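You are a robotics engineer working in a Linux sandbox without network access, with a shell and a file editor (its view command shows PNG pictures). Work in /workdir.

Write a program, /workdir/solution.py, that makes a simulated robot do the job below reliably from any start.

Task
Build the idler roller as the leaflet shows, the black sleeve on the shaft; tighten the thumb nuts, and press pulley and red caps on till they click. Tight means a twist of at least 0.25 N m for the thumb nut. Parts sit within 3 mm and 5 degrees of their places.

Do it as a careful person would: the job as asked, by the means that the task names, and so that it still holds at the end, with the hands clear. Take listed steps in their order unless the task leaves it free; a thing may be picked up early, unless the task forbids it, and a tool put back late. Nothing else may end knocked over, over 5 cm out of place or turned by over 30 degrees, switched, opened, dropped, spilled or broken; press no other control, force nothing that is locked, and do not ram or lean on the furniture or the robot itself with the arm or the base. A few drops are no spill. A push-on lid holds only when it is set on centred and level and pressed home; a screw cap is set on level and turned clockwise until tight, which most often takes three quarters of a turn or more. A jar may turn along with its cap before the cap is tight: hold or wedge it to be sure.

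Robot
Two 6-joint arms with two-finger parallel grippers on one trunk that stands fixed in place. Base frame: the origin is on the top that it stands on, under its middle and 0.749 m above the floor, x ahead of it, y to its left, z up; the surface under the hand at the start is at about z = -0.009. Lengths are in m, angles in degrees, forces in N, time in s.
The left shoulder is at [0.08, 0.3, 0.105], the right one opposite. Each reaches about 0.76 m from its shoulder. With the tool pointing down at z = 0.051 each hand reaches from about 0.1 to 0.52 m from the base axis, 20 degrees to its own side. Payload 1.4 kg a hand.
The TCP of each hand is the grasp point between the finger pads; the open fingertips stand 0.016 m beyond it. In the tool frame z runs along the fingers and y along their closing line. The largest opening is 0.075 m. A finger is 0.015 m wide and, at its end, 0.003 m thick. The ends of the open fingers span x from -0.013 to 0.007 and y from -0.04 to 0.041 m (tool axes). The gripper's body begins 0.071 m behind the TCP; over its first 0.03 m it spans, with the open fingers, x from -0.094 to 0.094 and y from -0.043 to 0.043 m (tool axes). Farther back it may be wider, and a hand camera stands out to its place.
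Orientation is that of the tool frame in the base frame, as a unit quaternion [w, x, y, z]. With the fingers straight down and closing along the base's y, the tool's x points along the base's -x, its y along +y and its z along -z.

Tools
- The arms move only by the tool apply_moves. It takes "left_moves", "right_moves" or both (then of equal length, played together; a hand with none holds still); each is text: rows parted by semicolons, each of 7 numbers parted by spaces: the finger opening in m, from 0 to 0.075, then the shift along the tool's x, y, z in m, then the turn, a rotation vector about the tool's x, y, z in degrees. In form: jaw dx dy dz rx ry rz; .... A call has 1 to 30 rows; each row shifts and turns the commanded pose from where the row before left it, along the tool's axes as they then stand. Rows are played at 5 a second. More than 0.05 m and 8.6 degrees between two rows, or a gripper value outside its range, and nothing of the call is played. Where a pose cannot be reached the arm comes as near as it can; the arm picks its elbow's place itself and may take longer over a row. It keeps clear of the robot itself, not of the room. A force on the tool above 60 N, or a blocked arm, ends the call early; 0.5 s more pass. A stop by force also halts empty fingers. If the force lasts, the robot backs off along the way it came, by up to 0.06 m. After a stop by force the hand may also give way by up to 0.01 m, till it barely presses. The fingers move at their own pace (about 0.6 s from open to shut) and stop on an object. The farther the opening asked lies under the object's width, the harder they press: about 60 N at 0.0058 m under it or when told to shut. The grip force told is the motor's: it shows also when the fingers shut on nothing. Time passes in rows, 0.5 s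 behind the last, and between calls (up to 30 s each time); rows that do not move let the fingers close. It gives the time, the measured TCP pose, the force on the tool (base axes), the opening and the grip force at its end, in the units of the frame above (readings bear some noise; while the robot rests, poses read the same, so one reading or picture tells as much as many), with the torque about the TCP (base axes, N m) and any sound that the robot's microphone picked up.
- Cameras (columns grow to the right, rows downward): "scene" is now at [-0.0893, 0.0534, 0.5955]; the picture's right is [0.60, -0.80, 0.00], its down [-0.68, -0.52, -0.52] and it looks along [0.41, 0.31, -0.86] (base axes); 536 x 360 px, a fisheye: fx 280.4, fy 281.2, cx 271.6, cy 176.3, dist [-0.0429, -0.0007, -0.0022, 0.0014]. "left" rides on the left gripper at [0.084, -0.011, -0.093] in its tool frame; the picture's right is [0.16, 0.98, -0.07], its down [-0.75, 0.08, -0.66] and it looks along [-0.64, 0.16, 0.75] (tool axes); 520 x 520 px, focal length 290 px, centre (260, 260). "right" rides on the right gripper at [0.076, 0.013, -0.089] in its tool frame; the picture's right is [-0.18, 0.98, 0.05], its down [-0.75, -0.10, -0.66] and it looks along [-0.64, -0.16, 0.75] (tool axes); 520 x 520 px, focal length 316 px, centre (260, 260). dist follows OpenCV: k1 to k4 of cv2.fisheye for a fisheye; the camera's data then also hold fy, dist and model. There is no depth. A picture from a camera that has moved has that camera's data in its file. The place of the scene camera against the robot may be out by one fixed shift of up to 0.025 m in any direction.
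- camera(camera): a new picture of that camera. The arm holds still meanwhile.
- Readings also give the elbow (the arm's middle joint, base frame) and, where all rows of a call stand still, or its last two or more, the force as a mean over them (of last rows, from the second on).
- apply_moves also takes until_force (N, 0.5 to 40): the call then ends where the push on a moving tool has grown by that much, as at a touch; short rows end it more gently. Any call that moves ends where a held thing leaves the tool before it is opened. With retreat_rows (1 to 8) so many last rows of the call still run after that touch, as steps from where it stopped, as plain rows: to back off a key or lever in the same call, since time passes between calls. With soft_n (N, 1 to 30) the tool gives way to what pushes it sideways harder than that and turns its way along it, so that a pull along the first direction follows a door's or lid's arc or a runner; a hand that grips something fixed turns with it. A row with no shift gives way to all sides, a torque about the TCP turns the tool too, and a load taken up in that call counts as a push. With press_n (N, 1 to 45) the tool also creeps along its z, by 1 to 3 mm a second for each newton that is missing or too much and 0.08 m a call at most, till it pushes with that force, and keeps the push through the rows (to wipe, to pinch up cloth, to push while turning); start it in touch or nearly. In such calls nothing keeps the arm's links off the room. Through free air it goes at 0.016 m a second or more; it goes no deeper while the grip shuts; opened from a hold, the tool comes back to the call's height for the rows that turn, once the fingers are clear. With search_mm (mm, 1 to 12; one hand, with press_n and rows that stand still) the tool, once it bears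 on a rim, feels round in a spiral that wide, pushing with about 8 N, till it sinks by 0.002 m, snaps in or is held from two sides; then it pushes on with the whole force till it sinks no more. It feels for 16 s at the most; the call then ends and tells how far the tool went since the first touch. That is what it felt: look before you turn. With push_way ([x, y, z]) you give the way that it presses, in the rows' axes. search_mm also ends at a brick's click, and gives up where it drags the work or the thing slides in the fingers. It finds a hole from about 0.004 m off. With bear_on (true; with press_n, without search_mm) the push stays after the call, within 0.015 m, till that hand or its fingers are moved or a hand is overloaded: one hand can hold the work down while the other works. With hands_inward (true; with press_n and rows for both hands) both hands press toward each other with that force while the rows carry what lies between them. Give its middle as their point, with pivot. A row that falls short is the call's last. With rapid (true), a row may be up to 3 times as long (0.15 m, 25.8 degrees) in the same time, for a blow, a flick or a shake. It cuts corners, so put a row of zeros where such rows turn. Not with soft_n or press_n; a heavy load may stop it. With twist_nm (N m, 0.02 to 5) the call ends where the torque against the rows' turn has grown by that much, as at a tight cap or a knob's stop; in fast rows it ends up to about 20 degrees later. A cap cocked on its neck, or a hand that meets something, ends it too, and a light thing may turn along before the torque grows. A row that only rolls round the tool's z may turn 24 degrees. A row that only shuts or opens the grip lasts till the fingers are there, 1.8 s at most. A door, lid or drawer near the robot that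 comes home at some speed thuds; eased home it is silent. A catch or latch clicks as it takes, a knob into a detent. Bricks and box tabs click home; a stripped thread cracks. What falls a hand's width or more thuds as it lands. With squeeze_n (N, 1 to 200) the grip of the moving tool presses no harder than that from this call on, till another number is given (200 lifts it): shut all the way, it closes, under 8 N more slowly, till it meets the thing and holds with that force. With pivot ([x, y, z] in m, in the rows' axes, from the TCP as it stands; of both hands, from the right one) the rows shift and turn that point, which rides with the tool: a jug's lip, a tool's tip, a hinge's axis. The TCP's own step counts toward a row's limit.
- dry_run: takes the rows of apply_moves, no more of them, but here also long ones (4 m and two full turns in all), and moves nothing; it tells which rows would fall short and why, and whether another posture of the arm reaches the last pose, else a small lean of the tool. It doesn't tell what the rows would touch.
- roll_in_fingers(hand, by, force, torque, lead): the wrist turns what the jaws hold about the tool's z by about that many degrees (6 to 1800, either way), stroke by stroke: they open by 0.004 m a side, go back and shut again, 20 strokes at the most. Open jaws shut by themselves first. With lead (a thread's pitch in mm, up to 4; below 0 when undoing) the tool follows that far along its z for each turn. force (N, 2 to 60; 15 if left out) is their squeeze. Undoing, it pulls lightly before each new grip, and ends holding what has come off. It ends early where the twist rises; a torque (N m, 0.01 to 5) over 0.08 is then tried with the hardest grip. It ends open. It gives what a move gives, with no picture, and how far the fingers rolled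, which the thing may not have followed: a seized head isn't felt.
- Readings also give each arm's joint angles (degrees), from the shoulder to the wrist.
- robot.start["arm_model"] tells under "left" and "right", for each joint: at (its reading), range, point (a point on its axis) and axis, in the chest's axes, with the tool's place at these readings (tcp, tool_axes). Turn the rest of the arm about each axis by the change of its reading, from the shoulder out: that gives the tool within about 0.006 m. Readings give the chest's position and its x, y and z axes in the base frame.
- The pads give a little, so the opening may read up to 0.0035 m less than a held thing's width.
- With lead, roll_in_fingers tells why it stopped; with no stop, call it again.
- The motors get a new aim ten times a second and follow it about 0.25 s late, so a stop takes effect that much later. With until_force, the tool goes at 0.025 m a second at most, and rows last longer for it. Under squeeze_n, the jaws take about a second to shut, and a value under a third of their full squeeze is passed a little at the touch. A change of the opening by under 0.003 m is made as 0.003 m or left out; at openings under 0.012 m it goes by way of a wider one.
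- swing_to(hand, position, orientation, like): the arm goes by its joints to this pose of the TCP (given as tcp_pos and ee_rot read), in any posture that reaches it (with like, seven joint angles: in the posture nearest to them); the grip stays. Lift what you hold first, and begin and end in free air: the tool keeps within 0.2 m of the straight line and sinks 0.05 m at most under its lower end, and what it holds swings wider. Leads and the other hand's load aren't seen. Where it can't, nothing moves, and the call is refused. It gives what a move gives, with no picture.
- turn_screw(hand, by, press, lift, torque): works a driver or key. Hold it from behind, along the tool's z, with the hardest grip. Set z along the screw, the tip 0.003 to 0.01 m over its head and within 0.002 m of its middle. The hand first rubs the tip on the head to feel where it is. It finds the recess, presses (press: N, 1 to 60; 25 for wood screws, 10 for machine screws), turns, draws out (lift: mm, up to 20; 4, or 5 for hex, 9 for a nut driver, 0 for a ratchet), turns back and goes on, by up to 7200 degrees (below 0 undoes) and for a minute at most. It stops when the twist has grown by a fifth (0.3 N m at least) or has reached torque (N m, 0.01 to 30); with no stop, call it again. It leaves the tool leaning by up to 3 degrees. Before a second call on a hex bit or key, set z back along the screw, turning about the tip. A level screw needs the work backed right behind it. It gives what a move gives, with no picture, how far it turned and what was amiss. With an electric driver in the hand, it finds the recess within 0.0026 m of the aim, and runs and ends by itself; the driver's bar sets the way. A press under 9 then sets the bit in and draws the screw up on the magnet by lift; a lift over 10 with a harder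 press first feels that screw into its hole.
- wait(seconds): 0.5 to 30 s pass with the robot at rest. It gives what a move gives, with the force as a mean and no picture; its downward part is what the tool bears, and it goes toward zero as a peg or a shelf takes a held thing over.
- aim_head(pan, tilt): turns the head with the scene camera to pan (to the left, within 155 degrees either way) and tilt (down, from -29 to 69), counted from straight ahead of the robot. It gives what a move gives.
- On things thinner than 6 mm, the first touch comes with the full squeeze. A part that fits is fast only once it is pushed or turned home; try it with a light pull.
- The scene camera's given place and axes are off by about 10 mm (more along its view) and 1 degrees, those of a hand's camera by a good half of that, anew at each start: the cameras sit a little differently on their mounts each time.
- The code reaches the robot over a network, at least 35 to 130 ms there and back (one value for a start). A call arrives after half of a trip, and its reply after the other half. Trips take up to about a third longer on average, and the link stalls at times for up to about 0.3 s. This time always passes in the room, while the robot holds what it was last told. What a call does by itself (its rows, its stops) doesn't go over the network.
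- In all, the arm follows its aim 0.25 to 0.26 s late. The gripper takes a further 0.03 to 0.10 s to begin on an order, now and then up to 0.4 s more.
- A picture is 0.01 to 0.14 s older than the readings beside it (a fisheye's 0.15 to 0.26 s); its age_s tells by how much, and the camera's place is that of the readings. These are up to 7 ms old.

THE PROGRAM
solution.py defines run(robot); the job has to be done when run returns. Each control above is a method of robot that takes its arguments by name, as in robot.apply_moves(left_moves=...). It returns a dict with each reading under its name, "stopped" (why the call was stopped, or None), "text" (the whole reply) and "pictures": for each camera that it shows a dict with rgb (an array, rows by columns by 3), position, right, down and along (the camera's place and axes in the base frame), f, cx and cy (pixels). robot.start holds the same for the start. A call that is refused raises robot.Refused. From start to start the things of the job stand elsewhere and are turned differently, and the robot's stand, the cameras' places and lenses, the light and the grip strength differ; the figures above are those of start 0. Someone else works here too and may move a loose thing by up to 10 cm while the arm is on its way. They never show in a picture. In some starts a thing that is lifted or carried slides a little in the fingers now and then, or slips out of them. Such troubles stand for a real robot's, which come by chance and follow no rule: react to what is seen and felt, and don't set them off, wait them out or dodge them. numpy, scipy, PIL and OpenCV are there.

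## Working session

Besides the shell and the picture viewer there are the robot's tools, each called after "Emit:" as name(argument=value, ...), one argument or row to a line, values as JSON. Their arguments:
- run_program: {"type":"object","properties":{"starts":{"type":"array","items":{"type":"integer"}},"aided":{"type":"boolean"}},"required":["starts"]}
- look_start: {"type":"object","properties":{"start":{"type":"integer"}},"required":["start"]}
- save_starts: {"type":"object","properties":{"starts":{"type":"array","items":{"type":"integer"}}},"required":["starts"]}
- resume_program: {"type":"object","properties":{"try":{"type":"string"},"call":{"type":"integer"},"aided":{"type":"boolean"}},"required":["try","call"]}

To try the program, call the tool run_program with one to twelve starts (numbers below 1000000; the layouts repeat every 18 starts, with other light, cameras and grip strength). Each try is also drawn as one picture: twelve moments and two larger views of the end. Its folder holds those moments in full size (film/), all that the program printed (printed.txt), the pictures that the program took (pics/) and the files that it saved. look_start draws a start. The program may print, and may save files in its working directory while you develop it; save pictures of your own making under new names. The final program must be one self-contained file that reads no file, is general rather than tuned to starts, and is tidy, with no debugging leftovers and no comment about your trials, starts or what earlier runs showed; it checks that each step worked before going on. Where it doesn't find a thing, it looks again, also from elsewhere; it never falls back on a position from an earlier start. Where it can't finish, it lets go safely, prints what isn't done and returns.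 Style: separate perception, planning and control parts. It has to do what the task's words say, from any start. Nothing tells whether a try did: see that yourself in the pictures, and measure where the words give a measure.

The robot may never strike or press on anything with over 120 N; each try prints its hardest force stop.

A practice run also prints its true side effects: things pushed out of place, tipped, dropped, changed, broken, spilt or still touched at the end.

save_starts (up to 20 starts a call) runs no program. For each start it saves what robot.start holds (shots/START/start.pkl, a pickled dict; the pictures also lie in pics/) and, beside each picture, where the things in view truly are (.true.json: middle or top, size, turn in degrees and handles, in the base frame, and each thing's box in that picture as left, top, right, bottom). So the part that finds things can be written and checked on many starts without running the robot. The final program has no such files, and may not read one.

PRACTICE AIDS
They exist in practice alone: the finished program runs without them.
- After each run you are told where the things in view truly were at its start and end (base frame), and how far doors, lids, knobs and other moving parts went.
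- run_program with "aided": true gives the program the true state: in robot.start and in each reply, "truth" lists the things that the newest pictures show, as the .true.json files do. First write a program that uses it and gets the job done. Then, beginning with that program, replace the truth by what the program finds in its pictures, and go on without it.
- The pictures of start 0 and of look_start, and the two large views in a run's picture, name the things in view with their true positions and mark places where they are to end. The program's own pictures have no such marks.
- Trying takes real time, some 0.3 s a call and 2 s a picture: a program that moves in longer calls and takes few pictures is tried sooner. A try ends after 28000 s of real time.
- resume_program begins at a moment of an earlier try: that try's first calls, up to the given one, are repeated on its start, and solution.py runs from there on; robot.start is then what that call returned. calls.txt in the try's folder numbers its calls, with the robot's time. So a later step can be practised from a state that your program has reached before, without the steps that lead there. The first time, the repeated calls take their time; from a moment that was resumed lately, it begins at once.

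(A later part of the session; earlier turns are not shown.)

```bash
cd /workdir && cat src/e_*.py
```

```text
# ======================================================================================
# Perception: what is believed about the arms and the things
# ======================================================================================

LINK_MASSES = ((1, (0, 0, 130), 1.2), (2, (120, 0, 55), 0.9), (3, (20, 0, -65), 0.85), (5, (0, 0, -80), 0.8))
USUAL_TORQUES = np.array([0, 8, 5.5, 0, 0, 0])
SAG = np.array([0, 0.06, 0.11, 0.42, 0.94, 0])     # degrees for each N m that the readings miss
STIFFNESS = np.radians([72, 80, 72, 14, 10, 10])    # N m for each degree that a joint is off its aim


def weight_torques(side, joints):
    frames, torques = link_frames(side, joints), np.zeros(6)
    for link, point, mass in LINK_MASSES:
        rise = np.degrees(jacobian(side, joints, apply(frames[link], point))[2, :link + 1])
        torques[:link + 1] -= rise * mass * 9.81e-3
    return torques


@dataclass(eq=False)
class Thing:
    kind: Kind
    pose: np.ndarray
    place: np.ndarray | None = None     # on the bed, once it is built in
    support: float = 0.0                # of its last fit

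    @property
    def middle(self):
        return apply(self.pose, self.kind.shape.middle)

    @property
    def solid(self):
        return self.kind.shape, self.pose


class Belief:
    """A Kalman filter over the arms' errors, the kit's size, the table's height and the things' poses."""

    WOBBLE = 0.12   # error of a joint that changes as the joint turns

    def __init__(self):
        self.covariance, self.slots, self.values, self.things = np.zeros((0, 0)), {}, {}, []
        for side in SIDES:
            self.add((side, "offsets"), np.zeros(6), spread((2.5, 2, 2), (2.5, 2.5, 3)))
            self.add((side, "wobble"), np.zeros(6), spread(self.WOBBLE, self.WOBBLE))
            self.add((side, "base"), pose(arm_base(side), rot(Y * -1.2)), spread(4, (0.2, 0.4, 0.1)))
            self.add((side, "hand"), np.eye(4), spread(1.2, 0.4))
        self.add("scale", np.array([0.975]), [[0.035**2]])
        self.add("table", np.array([-5.0]), [[6.0**2]])
        self.resize()
        self.bed = Thing(BED, np.eye(4))

    @property
    def scale(self):
        return self.values["scale"][0]

    @property
    def table(self):
        return self.values["table"][0]

    def all(self, kind):
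        return [thing for thing in self.things if thing.kind is kind]

    def loose(self, kinds=PARTS):
        return [thing for thing in self.things if thing.kind in kinds and thing.place is None]

    def resize(self):
        for kind in (BED, *PARTS):
            kind.resize(self.scale)

    def add(self, key, value, covariance):
        size = len(self.covariance)
        self.slots[key], self.values[key] = slice(size, size + len(covariance)), value
        self.covariance = block_diag(self.covariance, covariance)

    def joint_errors(self, side, joints):
        return (self.values[side, "offsets"] + self.values[side, "wobble"]
                + SAG * (weight_torques(side, joints) - USUAL_TORQUES))

    def stand(self, side):
        return self.values[side, "base"] @ pose(-arm_base(side))

    def tool(self, side, joints):
        """Where the hand truly is at these joint readings."""
        return self.stand(side) @ forward(side, joints + self.joint_errors(side, joints)) @ self.values[side, "hand"]

    def rough_joints(self, side, tools):
        nominal = inv(self.stand(side)) @ tools @ inv(self.values[side, "hand"])
        return inverse(side, nominal) - self.values[side, "offsets"]

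    def joints(self, side, tool):
        """The joint readings at which the hand truly is at this pose."""
        rough = self.rough_joints(side, tool)
        if np.isnan(rough).any():
            raise Trouble("a pose is out of reach")
        return rough + self.values[side, "offsets"] - self.joint_errors(side, rough)

    def levers(self, side, joints, point):
        """The joints' torques (N m) for each newton of a force at this point of the hand."""
        stand = self.stand(side)
        slopes = jacobian(side, joints + self.joint_errors(side, joints), apply(inv(stand), point))
        return np.degrees(stand[:3, :3] @ slopes[:3]) / 1000

    def arm_moved(self, side, travel):
        slot, kept = self.slots[side, "wobble"], np.exp(-travel / 10)
        self.values[side, "wobble"] *= kept
        self.covariance[slot] *= kept[:, None]
        self.covariance[:, slot] *= kept
        self.covariance[slot, slot] += np.diag(self.WOBBLE**2 * (1 - kept**2))

    def put(self, thing, frame, doubt=spread(40, 20)):
        """Forgets where the thing was."""
        if thing not in self.slots:
            self.add(thing, None, doubt)
        if thing not in self.things:
            self.things.append(thing)
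        thing.pose, thing.place, slot = frame, None, self.slots[thing]
        self.covariance[slot] = self.covariance[:, slot] = 0
        self.covariance[slot, slot] = doubt

    def shake(self, thing, shift, yaw):
        """The thing may have slid over the table by about this much."""
        slot = self.slots[thing]
        self.covariance[slot, slot] += spread((shift, shift, 0), (0, 0, yaw))

    def mount(self, thing, place):
        """From now on the thing goes with the bed."""
        thing.pose, thing.place = self.bed.pose @ place, place

    def matrix(self, slopes):
        result = np.zeros((len(next(iter(slopes.values()))), len(self.covariance)))
        for key, slope in slopes.items():
            result[:, self.slots[key]] = slope
        return result

    def doubt(self, slopes):
        return slopes @ self.covariance @ slopes.T

    def learn(self, slopes, before, change, after=0):
        """A quantity with these slopes and the covariance before is now changed, with the one after."""
        gain = self.covariance @ slopes.T @ np.linalg.inv(before)
        self.covariance -= gain @ (before - after) @ gain.T
        self.covariance = (self.covariance + self.covariance.T) / 2
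        step = gain @ change
        for key, slot in self.slots.items():
            if isinstance(key, Thing):
                key.pose = key.kind.nearest(moved(key.pose, step[slot]), key.pose)
            elif self.values[key].ndim == 2:
                self.values[key] = moved(self.values[key], step[slot])
            else:
                self.values[key] = self.values[key] + step[slot]
        for thing in self.things:
            if thing.place is not None:
                self.mount(thing, thing.place)
        if abs(self.scale - BED.shape.scale) > 0.0004:
            self.resize()

    def constrain(self, slopes, change, noise):
        slopes = self.matrix(slopes)
        self.learn(slopes, self.doubt(slopes) + noise, change)

    def lay(self, thing, resting, height_doubt, tilt_doubt):
        """The thing has the height over the table and the tilt of this resting pose."""
        self.constrain({thing: np.eye(6)[2:5], "table": [[-1], [0], [0]]}, difference(resting, thing.pose)[2:5],
                       block_diag(height_doubt**2, tilt_doubt[3:5, 3:5]))

    def tie(self, thing, place, doubt):
        """The thing is about at this place on the bed."""
        self.put(thing, self.bed.pose @ place)
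        self.constrain({thing: np.eye(6), self.bed: -lever(thing.pose, self.bed.pose)}, np.zeros(6), doubt)

    def hand_slopes(self, side, joints, frame):
        """How the place of a pose, as reckoned through this arm, depends on the arm's errors."""
        tool, by_joints = self.tool(side, joints), jacobian(side, joints + self.values[side, "offsets"], frame[:3, 3])
        return {(side, "offsets"): -by_joints, (side, "wobble"): -by_joints,
                (side, "base"): -lever(frame, self.values[side, "base"]),
                (side, "hand"): -lever(frame, tool) @ np.kron(np.eye(2), tool[:3, :3])}

    def sight(self, side, joints, eye, thing):
        """Slopes and covariance of the pose at which a hand camera should see the thing."""
        ray = np.r_[thing.pose[:3, 3] - eye, 0, 0, 0][:, None]
        slopes = self.matrix({**self.hand_slopes(side, joints, thing.pose), thing: np.eye(6),
                              "scale": -ray / self.scale})
        return slopes, self.doubt(slopes) + ray @ ray.T * thing.kind.size_doubt**2 + spread(0.15, 12 / thing.kind.shape.radius)


class Eyes:
    """Takes pictures with the hand cameras and keeps the belief up to date."""

    def __init__(self, robot, belief):
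        self.robot, self.belief, self.mounts, self.whites = robot, belief, {}, {}

    def shot(self, camera):
        return self.robot.camera(camera=camera)["pictures"][camera]

    def finger_picture(self, arm):
        """A picture with the stated camera pose in the tool frame."""
        data = self.shot(arm.side)
        mount = inv(forward(arm.side, arm.motors)) @ camera_frame(data)
        return Picture(data["rgb"], data["f"], (data["cx"], data["cy"]), mount)

    def picture(self, arm):
        picture = self.finger_picture(arm)
        picture.white = self.whites[arm.side]
        self.locate(picture, arm)
        return picture

    def locate(self, picture, arm):
        tool = arm.tool
        picture.camera = tool @ self.mounts[arm.side]
        picture.blockers = [(hand_shape(arm.side, round(arm.width)), tool)]
        for thing, grip in arm.held.items():
            thing.pose = tool @ grip.pose

    def in_front_of(self, picture, thing):
        """The other things that may hide a part of this one."""
        def cone(other):
            return np.degrees(np.arcsin(min(1, other.kind.shape.radius / norm(other.middle - picture.eye))))

        return [other.solid for other in self.belief.things if other is not thing
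                and angle(other.middle - picture.eye, thing.middle - picture.eye) < cone(other) + cone(thing)]

    def match(self, picture, thing, doubt, starts=(), leniency=LIKELY):
        """The thing's fit in the picture, if it is seen about where it is believed to be."""
        def surprise(fit):
            change = difference(fit.pose, thing.pose)
            return change @ np.linalg.solve(doubt, change)

        blockers = self.in_front_of(picture, thing)
        across = np.cross(np.eye(3), unit(thing.middle - picture.eye))
        reach = min(45, 1.5 + 2.5 * np.sqrt(np.trace(across @ doubt[:3, :3] @ across.T)))
        fits = [refine(picture, thing.kind.shape, start, thing.pose, doubt, blockers) for start in starts]
        fit = max(fits or [track(picture, thing.kind, thing.pose, doubt, reach, blockers)],
                  key=lambda fit: fit.support - 0.004 * surprise(fit))
        return fit if surprise(fit) < 60 and plausible(picture, thing.kind, fit, blockers, leniency) else None

    def follow(self, picture, arm, thing, *starts, leniency=LIKELY):
        """Whether a thing that is not in the hand is seen; if so, the belief learns from it."""
        slopes, doubt = self.belief.sight(arm.side, arm.joints, picture.eye, thing)
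        fit = self.match(picture, thing, doubt, starts, leniency)
        if fit:
            thing.support = fit.support
            self.belief.learn(slopes, doubt, difference(fit.pose, thing.pose), fit.covariance)
            self.locate(picture, arm)
        return fit

    def better_pose(self, picture, thing, fit):
        """Another pose of a loose thing, if one matches the picture clearly better than this fit does."""
        def merit(frame, support):
            # The gleams on a shell's back are easily taken for the edges of its hollow.
            return support - 0.14 * (kind is SHELL and frame[2, 1] < -0.5)

        kind, starts, doubt = thing.kind, [thing.pose], spread(4, (2, 2, 8))
        if kind is SHAFT:
            starts = [thing.pose @ pose(Z * slid) for slid in (0, 14, -14)]
        if kind is SHELL and abs(thing.pose[2, 2]) < 0.7:
            hollow_up = turned(thing.pose, swing(thing.pose[:3, 1], Z * np.sign(thing.pose[2, 1])), thing.middle)
            hollow_up = hollow_up if hollow_up[2, 1] < 0 else kind.reversed(hollow_up)
            starts = [kind.reversed(hollow_up)] + [turned(hollow_up, hollow_up[:3, 2] * roll, thing.middle) for roll in range(-24, 25, 12)]
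        blockers = self.in_front_of(picture, thing)
        rivals = [track(picture, kind, start, doubt + spread(0, (0, 0, 8 * (merit(start, 0) < 0)), start), 8, blockers) for start in starts]
        best = max(rivals, key=lambda rival: merit(rival.pose, rival.support))
        better = not fit or merit(best.pose, best.support) > merit(fit.pose, fit.support) + 0.07
        return best.pose if better and best.shown > 0.6 and plausible(picture, kind, best, blockers) else None

    def follow_held(self, picture, arm, thing):
        """Whether a held thing is seen; if so, its pose in the fingers is corrected."""
        tool = arm.tool
        axes = np.kron(np.eye(2), tool[:3, :3])
        doubt = axes @ arm.held[thing].covariance @ axes.T
        fit = self.match(picture, thing, doubt + spread(0.1, 0.2, tool), leniency=EXPECTED)
        sliding = doubt + spread((3, 0.3, 3), (1, 8, 1), tool)
        slid = self.match(picture, thing, sliding)
        if slid and (not fit or slid.support > fit.support + 0.03):
            fit = slid
        if not fit or fit.support < 0.72:
            blockers = self.in_front_of(picture, thing)
            swung = max((track(picture, thing.kind, turned(thing.pose, tool[:3, 1] * tilt, thing.middle), sliding, 8, blockers)
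                         for tilt in range(-36, 37, 12)), key=lambda each: each.support)
            if swung.support > (fit.support if fit else 0) + 0.08 and plausible(picture, thing.kind, swung, blockers):
                fit = swung
        if fit:
            arm.held[thing] = Fit(inv(tool) @ fit.pose, axes.T @ fit.covariance @ axes)
            self.locate(picture, arm)
        return fit
```

```bash
cd /workdir && cat src/f_*.py; cat dev/harness.py build.py dev/ed.py
```

```text
# ======================================================================================
# Planning
# ======================================================================================

BODY_BALLS = np.array([(-84, y, -84, 28) for y in (-33, 0, 33)]
                      + [(x, y, -84, 28) for x in (-56, -28, -4) for y in (-33, 33)]
                      + [(x, y, -95, 24) for x in (15, 45, 78) for y in (-14, 14)]
                      + [(-44, 0, -128, 40), (-44, 0, -166, 44)], float)
# The robot refuses to bring these balls, on the hand as it is read, to the feet of its arms.
GUARD_BALLS = np.array([(x, y * sign, z, radius) for sign in (1, -1)
                        for x, y, z, radius in ((-2, 35, 4, 64), (-5, 43, -51, 71), (-57, 38, -50, 73))], float)
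ARM_FEET = np.array([(61, y, 48) for y in (-369, -231, 231, 369)], float)
POLE_RADIUS, ARMS_APART, BODY_MARGIN, LOOK_HEIGHT = 60.0, 20.0, 6.0, 45.0
WIDE_OPEN, GAP_TO_TAKE, GAP_TO_LEAVE, GAP_TO_PUSH = 75.0, 11.0, 8.0, 4.0
LIGHT_PUSH, HARDEST_PUSH = 10, 51
EASY_TILT = 33.0  # of a hand that is down at the table
RESERVE = 4.0   # of reach and room, kept for a part that comes to sit a little off in the fingers
STOPOVER_COST, MOST_STOPOVERS = 4.0, 2
PARKED = np.array([0, -10, 22, -12, 0, 0.0])


@functools.lru_cache(maxsize=None)
def hand_balls(opening):
    """Centres and radii of balls that stand for the hand; those on the fingers are mere points."""
    heights = TIP - np.r_[0:30:2.5, 30:79:8]
    finger = np.array([[np.interp(z, rail[::-1, 2], rail[::-1, k]) for k in range(3)] + [0]
                       for rail in [*FINGER_RAILS, *(FINGER_RAILS[:2] + FINGER_RAILS[:1:-1]) / 2] for z in heights])
    finger[:, 1] += opening / 2
    return np.vstack([finger, finger * [1, -1, 1, 1], BODY_BALLS])


def arm_balls(side, joints):
    shoulder, elbow, wrist = (frame[:3, 3] for frame in link_frames(side, joints)[1:4])
    links = ((wrist, elbow), (elbow, shoulder), (shoulder, arm_base(side) * [1, 1, 0]))
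    return np.array([[*(a + (b - a) * share), 45] for a, b in links for share in (0, 0.2, 0.4, 0.6, 0.8)])


def joint_margin(joints):
    return np.nan_to_num(np.minimum(joints - JOINT_LOW, JOINT_HIGH - joints).min(-1), nan=-90)


def joint_path(waypoints, pace=1.0):
    """Joint angles in steps of about a row, from the first waypoint (left out) through the others."""
    path = []
    for a, b in zip(waypoints, waypoints[1:]):
        count = max(1, int(np.ceil(norm((b - a) / [4.5, 5, 6, 7, 7, 7]) / pace)))
        path += [a + (b - a) * k / count for k in range(1, count + 1)]
    return path


def eased(kind, frames, grasp, lean):
    """A part's resting poses, each leaning by up to so much where that lets the hand stand more upright."""
    result = []
    for frame in frames:
        along = (frame @ grasp)[:3, 2]
        frame = turned(frame, unit(np.cross(along, -Z)) * np.clip(angle(along, -Z) - EASY_TILT, 0, lean), apply(frame, kind.shape.middle))
        result.append(shifted(frame, -Z * (frame[2, 3] + (kind.shape.points @ frame[2, :3]).min())))
    return np.array(result)


@dataclass
class Errand:
    """A part is to be held at these poses in turn; the wish rates the hand's poses at the last one."""

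    stations: list
    sides: tuple = tuple(SIDES)
    wish: Callable = lambda tools: 0


@dataclass
class Leg:
    """Which hand takes which thing how, and where it lays it down if it cannot run the errand itself."""

    thing: Thing
    side: str
    grasp: np.ndarray
    width: float
    stopover: Errand | None


class Planner:
    """Chooses hand poses and ways that keep clear of everything known."""

    def __init__(self, belief, arms):
        self.belief, self.arms = belief, arms
        self.furniture = []     # (shape, pose over the table) of what never moves
        self.parkings = {}
        self.goals = []         # (side, hand pose) of the routes in this attempt
        self.mishaps = []       # (side, hand pose, awkwardness) of those in attempts that failed

    def conclude(self, worked):
        """Ends an attempt. If it failed, the next one is to use other hand poses, above all for the last ones."""
        blamed = [(side, tool, 1 + 5 * 0.5**age) for age, (side, tool) in enumerate(reversed(self.goals))]
        self.goals, self.mishaps = [], [] if worked else self.mishaps + blamed

    def furnish(self, furniture):
        self.furniture = furniture
        self.parkings = {side: self.parking(side) for side in SIDES}

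    def fixed_solids(self):
        return [(shape, shifted(frame, Z * self.belief.table)) for shape, frame in self.furniture]

    def room(self, balls, ignored=()):
        """The distance of each ball from all that stands on the table, where that is small."""
        points, radii = balls[..., :3], balls[..., 3]
        distance = norm(points[..., :2]) - POLE_RADIUS
        for shape, frame in [thing.solid for thing in self.belief.things if thing not in ignored] + self.fixed_solids():
            local = apply(inv(frame), points)
            near = norm(local - np.clip(local, shape.low, shape.high)) < radii + 30
            if near.any():
                distance[near] = np.minimum(distance[near], shape.distance(local[near]))
        return distance - radii

    def placed(self, side, joints, balls):
        """Balls that ride on the hand, followed by those of the arm, in the base frame."""
        return np.vstack([np.c_[apply(self.belief.tool(side, joints), balls[:, :3]), balls[:, 3]],
                          arm_balls(side, joints + self.belief.values[side, "offsets"])])

    def clearance(self, side, joints, opening, held={}, ignored=(), others=None):
        """Least distance from anything else, for each of a list of joint angles and the opening at each.

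        The other arm counts where it stands, or else at each of the joint angles in others.
        """
        loads = [apply(grip.pose, thing.kind.shape.points) for thing, grip in held.items()]
        loads = [np.pad(points[::len(points) // 50 + 1], ((0, 0), (0, 1))) for points in loads]
        balls = np.array([self.placed(side, each, np.vstack([hand_balls(round(width)), *loads]))[:-7]
                          for each, width in zip(joints, np.broadcast_to(opening, len(joints)))])
        distance = np.minimum(self.room(balls, [*held, *ignored]) - BODY_MARGIN * (balls[..., 3] > 0),
                              balls[..., 2] - balls[..., 3] - self.belief.table)
        other = self.arms[OPPOSITE[side]]
        hand = np.vstack([hand_balls(round(other.width))[:-len(BODY_BALLS):5] + [0, 0, 0, 6], BODY_BALLS])
        for each in [other.joints] if others is None else others:
            theirs = self.placed(other.side, each, hand)
            apart = (cdist(balls[..., :3].reshape(-1, 3), theirs[:, :3]) - theirs[:, 3]).min(1)
            distance = np.minimum(distance, apart.reshape(distance.shape) - balls[..., 3] - ARMS_APART)
        guarded = [cdist(ARM_FEET, apply(forward(side, each), GUARD_BALLS[:, :3])) - GUARD_BALLS[:, 3] for each in joints]
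        return np.minimum(distance.min(1), np.min(guarded, (1, 2)))

    def strain(self, side, tools, reserve=RESERVE):
        """How awkward each hand pose is for the arm; infinite where it cannot be reached."""
        joints = self.belief.rough_joints(side, tools)
        margin = joint_margin(joints)
        body = tools[..., :3, :3] @ BODY_BALLS[:, :3].T + tools[..., :3, 3:]
        from_base = np.linalg.norm(body[..., :2, :] - arm_base(side)[:2, None], axis=-2).min(-1)
        strain = ((np.maximum(12 - margin, 0) / 5)**2 + (np.maximum(170 - from_base, 0) / 25)**2
                  + (np.maximum(-45 - joints[..., 2], 0) / 8)**2 + (joints[..., 5] / 200)**2
                  + 6 * (1 + tools[..., 2, 2]))
        above = (body[..., 2, :] - BODY_BALLS[:, 3]).min(-1) - self.belief.table
        spare = np.min([margin, (from_base - 105) / 3, (joints[..., 2] + 70) / 2.5, above + 2], 0)
        return np.where(spare > reserve, strain, np.inf)

    def misgivings(self, side, tools):
        """How awkward hand poses count for being like those of attempts that failed."""
        def unlikeness(tool):
            return (norm(tools[:, :3, 3] - tool[:3, 3]) / 40)**2 + 3 * np.sum((tools - tool)[:, :3, :3]**2, (1, 2))

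        return sum(cost * np.exp(-unlikeness(tool)) for whose, tool, cost in self.mishaps if whose == side)

    def choose(self, side, ways, opening, ignored=(), extra=0, others=(), tries=60, reserve=RESERVE):
        """The cost and index of the best of some ways, each a row of hand poses.

        The other arm counts at each of the joint angles in others, or else as parked.
        """
        ways, others, best = np.array(ways), others or [self.parkings[OPPOSITE[side]]], (np.inf, None)
        strains = self.strain(side, ways, reserve)
        costs = (strains.mean(1) + strains.max(1)) / 2 + self.misgivings(side, ways[:, 0]) + extra
        for index in np.argsort(costs)[:tries]:
            if costs[index] >= best[0]:
                break
            joints = [self.belief.joints(side, tool) for tool in ways[index]]
            clearance = self.clearance(side, joints, opening, ignored=ignored, others=others).min()
            if clearance > reserve - 5:
                best = min(best, (costs[index] + max(4 - clearance, 0)**2 / 4, index), key=lambda each: each[0])
        return best

    def reach(self, side, thing, errand, grasp, width, gap_at_end, reserve):
        """The cost of an errand by this grasp, and the best of the turns that leave the thing looking the same."""
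        if side not in errand.sides:
            return np.inf, None
        turns = np.array(thing.kind.symmetries)
        ways = np.array(errand.stations) @ turns[:, None] @ grasp
        openings = [width] * (len(errand.stations) - 1) + [width + gap_at_end]
        cost, index = self.choose(side, ways, openings, [thing], errand.wish(ways[:, -1]), tries=16, reserve=reserve)
        return cost, None if index is None else turns[index]

    def stopovers(self, kind, holds):
        """Where a part can lie on the free table between the arms.

        Returns the poses, the strain of taking it from there by each hold, and for each
        hold the pose in which to let it go and the strain of that.
        """
        def least_strain(side, frames, grasp, width):
            balls, tools = hand_balls(round(width + GAP_TO_TAKE)), frames @ grasp
            clear = (tools[:, 2, :3] @ balls[:, :3].T + tools[:, 2, 3:] - balls[:, 3]).min(1) > 0
            strains = np.full((len(floors), len(frames)), np.inf)
            strains[:, clear] = self.strain(side, floors[:, None] @ tools[clear])
            return floors @ frames[strains.argmin(1)], strains.min(1) + 5 * (rank >= kind.usual)

        spots = np.array([(x, y, self.belief.table) for x in range(120, 481, 30) for y in range(-150, 151, 30)])
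        room = self.room(np.c_[spots + Z * 5, np.full(len(spots), kind.shape.radius + 20)])
        remote = norm((spots[:, :2] - [200, 0]) * [0.4, 1]) - 4 * np.minimum(room, 25) + 1000 * (room < 0)
        floors = np.array([pose(spot, rot(Z * yaw)) for spot in spots[np.argsort(remote)[:12]] for yaw in range(0, 360, 20)])
        rows = []
        for rank, (rest, lean) in enumerate(zip(kind.rests, kind.leans)):
            lying = kind.lying(rest, 0, np.zeros(3)) @ np.array(kind.symmetries)
            _, taking = zip(*(least_strain(side, lying, grasp, width) for side, grasp, width in holds))
            leaning, leaving = zip(*(least_strain(side, eased(kind, lying, grasp, lean), grasp, width) for side, grasp, width in holds))
            rows.append((floors @ lying[0], *(np.stack(columns, 1) for columns in (taking, leaning, leaving))))
        return [np.concatenate(column) for column in zip(*rows)]

    def first_leg(self, things, errand, stopover_cost, reserve=RESERVE):
        """How the cheapest way, if there is any, begins to run an errand with one of these like things."""
        kind = things[0].kind
        holds = [(side, grasp, width) for side in SIDES for grasp, width in zip(kind.grasps, kind.widths)]
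        awkward = np.tile(kind.awkward, len(SIDES))

        def holding(thing, frame, hold):
            side, grasp, width = holds[hold]
            frame = shifted(frame, Z * max(0, self.belief.table - apply(frame, kind.shape.points)[:, 2].min()))
            return self.reach(side, thing, Errand(way_in(frame, Z * LOOK_HEIGHT)), grasp, width, GAP_TO_TAKE, reserve)

        ending = awkward + [self.reach(side, things[0], errand, grasp, width, GAP_TO_LEAVE, reserve)[0] for side, grasp, width in holds]
        starting = np.array([[holding(thing, thing.pose, hold)[0] for hold in range(len(holds))] for thing in things])
        lying, taking, leaning, leaving = self.stopovers(kind, holds)
        for _ in range(300):
            to_go = ending
            for _ in range(MOST_STOPOVERS):
                onward = taking + to_go
                through = awkward + leaving + stopover_cost + onward.min(1, keepdims=True)
                to_go = np.minimum(ending, through.min(0))
            which, hold = np.unravel_index(np.argmin(starting + to_go), starting.shape)
            if not np.isfinite(starting[which, hold] + to_go[hold]):
                break
            thing, stop, direct = things[which], through[:, hold].argmin(), ending[hold] <= to_go[hold]
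            if not direct and holding(thing, leaning[stop, hold], hold)[1] is None:
                leaving[stop, hold] = np.inf
            elif not direct and holding(thing, lying[stop], onward[stop].argmin())[1] is None:
                taking[stop, onward[stop].argmin()] = np.inf
            else:
                thing.pose = thing.pose @ holding(thing, thing.pose, hold)[1]
                return Leg(thing, *holds[hold], None if direct else Errand(way_in(leaning[stop, hold], Z * 25)))
        return self.first_leg(things, errand, stopover_cost, 1) if reserve > 1 else None

    def view(self, side, mount, point, distance, yaw=0, pitch=15):
        """A hand pose whose camera sees the point in front of the fingers; yaw is from the arm's own."""
        outward = bearing(point - arm_base(side))
        tools, extra = [], []
        for tilt, spin, ahead, share in itertools.product(range(0, 61, 5), range(-100, 101, 20), (22, 30), (1, 0.85, 1.2)):
            seen = mount[:3, 3] + rot(Y * -ahead) @ Z * distance * share
            tools.append(pose(point, rot(Z * outward) @ rot(Y * -tilt) @ rot(Z * spin) @ DOWN) @ pose(-seen))
            extra.append(((tilt - pitch) / 15)**2 + ((spin - yaw) / 30)**2 + (ahead > 22) + (share != 1))
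        low = np.array(tools)[:, 2, 3] < point[2] + 0.25 * distance
        _, index = self.choose(side, [way_in(tool, Z * -20) for tool in tools], WIDE_OPEN, extra=np.where(low, np.inf, extra))
        return None if index is None else tools[index]

    def pushing(self, side, point, way, force, opening, others, run_up):
        """A hand pose whose fingertips come to stand just before a face at this point, and can push it along a way."""
        corners = np.array([(x, y * (opening / 2 + 1), TIP) for x in (-5, 7) for y in (-1, 1)])
        tools = []
        for rise, yaw in itertools.product(range(15, 90, 5), range(0, 360, 10)):
            along = heading(bearing(way) + yaw) * np.cos(np.radians(rise)) - Z * np.sin(np.radians(rise))
            if angle(along, way) > (35 if way[2] < -0.5 else 70):
                continue
            for roll in range(0, 360, 180 if opening else 20):
                closing = rot(along * roll) @ unit(np.cross(way, along))
                axes = np.array([np.cross(closing, along), closing, along]).T
                ahead = corners @ axes.T @ way
                foremost = axes @ np.average(corners, 0, np.exp(ahead / 2))
                tools.append(pose(point - foremost - way * (ahead.max() - foremost @ way + GAP_TO_PUSH), axes))
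        tools = np.array(tools)
        tools, extra = tools[np.isfinite(self.strain(side, tools))], []
        for tool, joints in zip(tools, self.belief.rough_joints(side, tools)):
            torques = force * way @ self.belief.levers(side, joints, point)
            give = torques / STIFFNESS
            extra.append(4 * np.radians(give) @ torques - 6 * tool[2, 2] if joint_margin(joints + give) > 2 else np.inf)
        ways = [[shifted(tool, Z * 5 - (20 + run_up) * way), shifted(tool, -(8 + run_up) * way), tool] for tool in tools]
        index = self.choose(side, ways, opening, extra=np.array(extra), others=others, tries=1000)[1] if ways else None
        return None if index is None else tools[index]

    def stroke(self, side, frames, grasp, opening, ignored):
        """The longest row of turns, clockwise, through which a hand can spin a thing at each of these poses."""
        spins = bearing(frames[0][:3, 3] - arm_base(side)) - bearing(-(frames[0] @ grasp)[:3, 0]) + np.arange(112, -113, -8)
        turns = np.array([turn(Z * spin) for spin in spins])
        able = [self.choose(side, [way], opening, ignored, -self.misgivings(side, way[:1]))[0] < 14
                for way in np.array(frames) @ turns[:, None] @ grasp]
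        rows = [list(row) for can, row in itertools.groupby(range(len(spins)), lambda index: able[index]) if can]
        return turns[max(rows, key=len, default=[])]

    def parking(self, side):
        """Joint angles at which the arm stands folded, as far out of the other's way as it can freely swing."""
        sweep = [PARKED + [SIDES[side] * yaw, 0, 0, 0, 0, 0] for yaw in range(0, 61, 10)]
        free = np.minimum.accumulate(np.minimum(self.clearance(side, sweep, WIDE_OPEN, others=()), 25))
        return sweep[np.flatnonzero(free == free[0])[-1]]

    def route(self, arm, goal, margin=20.0):
        """A joint path to the goal angles."""
        start, opening = arm.joints, max(arm.width, arm.opening)
        self.goals.append((arm.side, self.belief.tool(arm.side, goal)))
        at_start, at_goal = self.clearance(arm.side, [start, goal], opening, arm.held)
        if at_goal < -5 or joint_margin(goal) < 0:
            raise NoWay(f"the {arm.side} arm has no room where it should go")

        def shortfall(vias):
            path = joint_path([start, *vias, goal], 0.4)
            gone = np.cumsum(norm(np.diff([forward(arm.side, each)[:3, 3] for each in [start, *path]], axis=0)))
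            wanted = np.minimum(np.minimum(at_start - 2 + 0.1 * gone, at_goal - 2 + 0.1 * (gone[-1] - gone)), margin)
            return np.max(wanted - self.clearance(arm.side, path, opening, arm.held))

        def ways():
            yield []
            for lift in (4, 8, 13, 20, 30):
                yield [each - [0, lift, 0, 0, 0, 0] for each in (start, goal)]
            random = np.random.default_rng(0)
            for _ in range(40):
                a, b = (each - [0, random.uniform(0, 20), random.uniform(-3, 8), 0, 0, 0] for each in (start, goal))
                a[0], b[0] = [a[0], b[0]] + np.clip(b[0] - a[0], -24, 24) * random.choice([0, 0, 0.25, 0.5], 2) * [1, -1]
                drawn_in = random.uniform(0, 1) * np.array([0, 1, 1, 1, 1, 0])
                yield [a, a + (PARKED - a) * drawn_in, b + (PARKED - b) * drawn_in, b]

        tried = []
        for vias in ways():
            tried.append((shortfall(vias), vias))
            if tried[-1][0] <= 0:
                break
        worst, vias = min(tried, key=lambda each: each[0])
        if worst > 10:
            raise NoWay(f"no free way for the {arm.side} arm")
        return joint_path([start, *vias, goal])


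# ---- development harness ----
import pickle,time,traceback,base64,zlib,os
np.set_printoptions(precision=2,suppress=True,linewidth=200)
NAMES={'bearing shell':SHELL,'idler shaft':SHAFT,'roller sleeve':SLEEVE,'belt pulley':PULLEY,'bearing cap':CAP,'thumb nut':NUT,'nipple cap':RED_CAP,'bearing bed':BED}
class DV: calls=0;clock=0;truth=[];pics=[];f=None;n=0;bench=None;t0=time.process_time();last=None
def log(*a):
    if DV.f is None: DV.f=open('log.txt','w')
    print('%4d %6.1f'%(DV.calls,DV.clock),*[round(float(x),2) if isinstance(x,(float,np.floating)) else x for x in a],file=DV.f,flush=True)
class Proxy:
    def __init__(s,r): s.r=r;s.start=r.start;s.Refused=r.Refused
    def __getattr__(s,n):
        def f(**k):
            DV.calls+=1
            try: r=getattr(s.r,n)(**k)
            except s.Refused as e: log('REFUSED',n,str(e)[:300]);raise
            DV.clock=r.get('clock',DV.clock)
            if n=='camera': DV.truth=r.get('truth') or [];DV.n+=1
            else: DV.last=r
            x=[l for l in r['text'].split('\n') if l.strip() and 'joints allow' not in l and not l.startswith(('left_','right_','clock','chest','head pan'))] if n!='camera' or 'heard' in r['text'] else []
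            if x or r.get('stopped'): log('  >>',n,{a:b for a,b in k.items() if 'moves' not in a and a not in('position','orientation')},' | '.join(x)[:600])
            return r
        return f
def truth_of(thing):
    c=[t for t in DV.truth if NAMES.get(t['name']) is thing.kind]
    if c:
        t=min(c,key=lambda t:norm(np.array(t['centre'])*1000-thing.middle))
        if norm(np.array(t['centre'])*1000-thing.middle)<60: return t
def wrap(cls,name,after=None,before=None):
    f=getattr(cls,name)
    def g(*a,**k):
        if before: before(*a,**k)
        r=f(*a,**k)
        if after: after(r,*a,**k)
        return r
    setattr(cls,name,g)
def rec(picture):
    if not hasattr(picture,'rec'):
        picture.rec=dict(n=DV.n,call=DV.calls,focal=picture.focal,centre=picture.centre+.5,white=picture.white,fits=[],truth=DV.truth,jpg=cv2.imencode('.jpg',picture.rgb,[1,96,cv2.IMWRITE_JPEG_SAMPLING_FACTOR,cv2.IMWRITE_JPEG_SAMPLING_FACTOR_444])[1].tobytes() if picture.size[0]!=520 else None);DV.pics.append(picture.rec)
    return picture.rec
def _pic(p,s,arm): rec(p).update(side=arm.side,camera=p.camera,tool=arm.tool,width=arm.width,joints=arm.joints,scale=s.belief.scale,table=s.belief.table,things=[(t.kind.name,t.pose) for t in s.belief.things])
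wrap(Eyes,'picture',_pic)
_refine=refine
def refine(*a,**k):
    DV.fit=_refine(*a,**k);return DV.fit
def _match(r,s,picture,thing,doubt,*a,**k):
    f=r or DV.fit;d=difference(f.pose,thing.pose)
    rec(picture)['fits'].append(dict(kind=thing.kind.name,prior=inv(picture.camera)@thing.pose,pose=inv(picture.camera)@f.pose,camera=picture.camera,doubt=doubt,ok=bool(r),support=f.support))
    log('    p%d'%DV.n,thing.kind.name,'ok' if r else 'NOT SEEN','s%.2f v%.2f'%(f.support,f.shown),d.round(1),'m%.0f'%(d@np.linalg.solve(doubt,d)))
wrap(Eyes,'match',_match)
def _settle(r,s,goal,tol,carried=np.eye(4),**k): log('   settle',r,DV.calls-DV.c0,(s.misfit(goal,tol,carried)[0]*tol).round(1))
wrap(Arm,'settle',_settle,lambda *a,**k:setattr(DV,'c0',DV.calls))
wrap(Bench,'calibrate_camera',lambda r,s,arm:log('mount',arm.side,r,s.eyes.mounts[arm.side][:3,3],s.eyes.whites[arm.side]))
def state(b):
    B=b.belief;log('scale',B.scale*100,'table',B.table)
    for s in SIDES: log(s,B.values[s,'offsets'],difference(B.values[s,'base'],pose(arm_base(s))),difference(B.values[s,'hand'],np.eye(4)))
    for t in B.things: log('  ',t.kind.name,t.middle.round(1),t.pose[:3,2],t.pose[2,1],t.place is not None)
class _P(pickle.Pickler):
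    def persistent_id(s,o):
        if isinstance(o,Proxy): return 'robot'
        if isinstance(o,Kind): return 'k'+o.name
        if isinstance(o,type) and globals().get(o.__name__) is o and o.__name__!='Rotation': return 'c'+o.__name__
        if isinstance(o,Outline): return 'none'
class _U(pickle.Unpickler):
    def persistent_load(s,i): return DV.robot if i=='robot' else None if i=='none' else globals()[i[1:]] if i[0]=='c' else [k for k in NAMES.values() if k.name==i[1:]][0]
def checkpoint(b,name):
    f=b.planner.furniture;b.planner.furniture=[];_P(open('ck%04d.pkl'%DV.calls,'wb')).dump(b);b.planner.furniture=f;log('== CHECKPOINT',name,'cpu',time.process_time()-DV.t0)
def restore(robot):
    import io
    b=_U(io.BytesIO(zlib.decompress(base64.b64decode(CK)))).load();b.belief.resize();b.planner.goals=[];b.planner.mishaps=[];b.furnish();DV.calls=CK_CALL;return b
def bedrel(t):
    u=[x for x in DV.truth if x['name']=='bearing bed']
    if u: DV.bedt=u[0]
    u=getattr(DV,'bedt',None)
    if u: return (rot(Z*-(u['yaw']%180-180))@(np.array(t['centre'])-[*u['centre'][:2],u['foot_top_z'][0]])*1000).round(1)
def tr(b,thing):
    t=truth_of(thing)
    if t: log('  TRUTH',thing.kind.name,bedrel(t),t['yaw'],t['tilt'],'belief',apply(inv(b.bed.pose),thing.middle).round(1))
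def onbed():
    return ' '.join('%s%s/%s'%(t['name'].split()[-1][:3],bedrel(t),t['tilt']) for t in DV.truth if t['name'] in NAMES and t['name']!='bearing bed' and bedrel(t) is not None and abs(bedrel(t)[0])<110 and abs(bedrel(t)[1])<50)
class Stop(Exception): pass
_print=print
def print(*a,**k):
    if 'file' in k: return _print(*a,**k)
    log('PRINT',*a)
    if 'Trouble' in a[0]: log('   at',' < '.join('%s:%d'%(f.name,f.lineno) for f in traceback.extract_tb(__import__('sys').exc_info()[2])[::-1] if f.name!='g'))
_persist=Job.persist
def persist(b,name,step):
    names=[n for n,_ in b.steps()];i=names.index(name) if name in names else 99
    if i<getattr(b,'dev_done',0): return True
    if i>=globals().get('STOP',999): raise Stop
    log('== STEP',i,name);r=_persist(b,name,step);log('== RESULT',i,r,onbed(),'bed',getattr(DV,'bedt',{}).get('centre'),getattr(DV,'bedt',{}).get('yaw'))
    if i==0: state(b)
    if r and i<99: b.dev_done=i+1;checkpoint(b,name)
    if not r and globals().get('QUIT'): raise Stop
    return r
Job.persist=persist
_run=run;_Job=Job
def run(robot):
    global Job
    DV.robot=robot=Proxy(robot);b=None
    try:
        b=DV.bench=restore(robot) if 'CK' in globals() else Job(robot)
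        def once(robot):
            global Job
            Job=_Job;return b
        if 'main' in globals(): main(b)
        Job=once;_run(robot)
    except Stop: pass
    except Exception: log('CRASH',traceback.format_exc()[-1500:]);_print(traceback.format_exc()[-80:])
    log('END cpu',time.process_time()-DV.t0);pickle.dump(DV.pics,open('pics.pkl','wb'));pickle.dump(DV.moves,open('moves.pkl','wb'))
def _n0(s,step,**k): DV.nj=s.joints;DV.na=s.aim-s.motors
def verbose(): wrap(Arm,'nudge',lambda r,s,step,**k:log('      nudge',step.round(2),'got',(s.joints-DV.nj).round(2),'lead',DV.na.round(1),(s.aim-s.motors).round(1)),_n0)
def forces(): return [np.round(DV.last[s+'_force']) for s in SIDES]
wrap(Planner,'first_leg',lambda r,s,*a:r and log(' LEG' if len(a)<4 else ' LOWLEG',r.thing.kind.name,r.thing.middle.round(),r.side,[i for i,g in enumerate(r.thing.kind.grasps) if np.allclose(g,r.grasp)],r.stopover and r.stopover.stations[-1][:3,3].round()))
wrap(Hands,'grip',lambda r,s,arm,thing,grasp,width:log('  grip',arm.width,width,difference(r,inv(grasp)).round(1)))
wrap(Hands,'align',lambda r,s,arm,thing,*a:tr(s,thing))
wrap(Hands,'measure',lambda r,s,arm,thing,*a,**k:(log('  measure',r,thing.kind.name,thing.place[:3,3].round(1)),tr(s,thing)))
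wrap(Hands,'lower',lambda r,s,arm,carried,place,*a:log('  lower',r,difference(s.place_of(arm,carried),place).round(1)))
wrap(Link,'ramp',lambda r,s,aims,**k:log('    ramp',*[(a.side[0],apply(inv(a.belief.bed.pose)@a.tool,FINGERTIPS).round(1).tolist()) for a in aims],*forces()))
wrap(Eyes,'better_pose',lambda r,s,p,t,f:r is not None and log(' BETTER',t.kind.name,f and f.support,difference(r,t.pose).round()))
def _h0(s,p,arm,t): DV.hp=arm.held[t].pose
wrap(Eyes,'follow_held',lambda r,s,p,arm,t:r and max(gap(arm.held[t].pose,DV.hp))>5 and log(' HELD',t.kind.name,r.support,difference(arm.held[t].pose,DV.hp).round()),_h0)
DV.moves=[]
_call=Link.call
def call(s,name,paths,**k):
    try: _call(s,name,paths,**k)
    finally:
        for a in paths: DV.moves.append(dict(call=DV.calls,name=name,side=a.side,aim=a.aim,motors=a.motors,joints=a.joints,tool=a.tool,bed=a.belief.bed.pose,width=a.width,force=DV.last[a.side+'_force'],moment=a.moment,text=DV.last['text'][:0]+('J' if 'joints allow' in DV.last['text'] else ''),rows=k.get(a.side+'_moves','').count(';')+1))
Link.call=call
def _ra(s):
    DV.ra=s.aim-s.motors
wrap(Arm,'renew_aim',lambda r,s:abs(DV.ra-(s.aim-s.motors)).max()>1 and log(' AIM',s.side,DV.ra.round(1),(s.aim-s.motors).round(1)),_ra)
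wrap(Job,'twist',lambda r,s,arm,path,w:log('  twist',r,len(path),w,arm.moment,arm.width))
import sys,glob,base64,zlib,re
# usage: build.py [dev suffix files | checkpoint.pkl | code ...]
s=''.join(open(f).read() for f in sorted(glob.glob('/workdir/src/?_*.py')))
for f in sys.argv[1:]:
    if f.endswith('.pkl'): s+='\nCK=%r\nCK_CALL=%d\n'%(base64.b64encode(zlib.compress(open(f,'rb').read())),int(re.findall(r'ck(\d+)',f)[0]))
    else: s+='\n\n'+(open(f).read() if f.endswith('.py') else f+'\n')
s=s.rstrip('\n')+'\n'
compile(s,'solution.py','exec');open('/workdir/solution.py','w').write(s);print(len(s.split('\n')),'lines',len(s),'bytes')
import glob
def ed(letter,*pairs):
    p=glob.glob(f'/workdir/src/{letter}_*.py')[0] if len(letter)==1 else letter;s=open(p).read()
    for a,b in zip(pairs[::2],pairs[1::2]):
        assert s.count(a)==1,(s.count(a),a)
        s=s.replace(a,b)
    open(p,'w').write(s)
def redef(letter,text):
    """replace the def (function or method) with the same name and indent"""
    import re
    p=glob.glob(f'/workdir/src/{letter}_*.py')[0];s=open(p).read();text=text.strip('\n')
    ind,name=re.match(r'( *)def (\w+)',text).groups()
    m=list(re.finditer(rf'^{ind}def {name}\(.*\n(?:(?:{ind} .*)?\n)*',s,re.M));assert len(m)==1,(name,len(m));m=m[0]
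    tail=len(m.group())-len(m.group().rstrip('\n'))
    open(p,'w').write(s[:m.start()]+text+'\n'*tail+s[m.end():])
```

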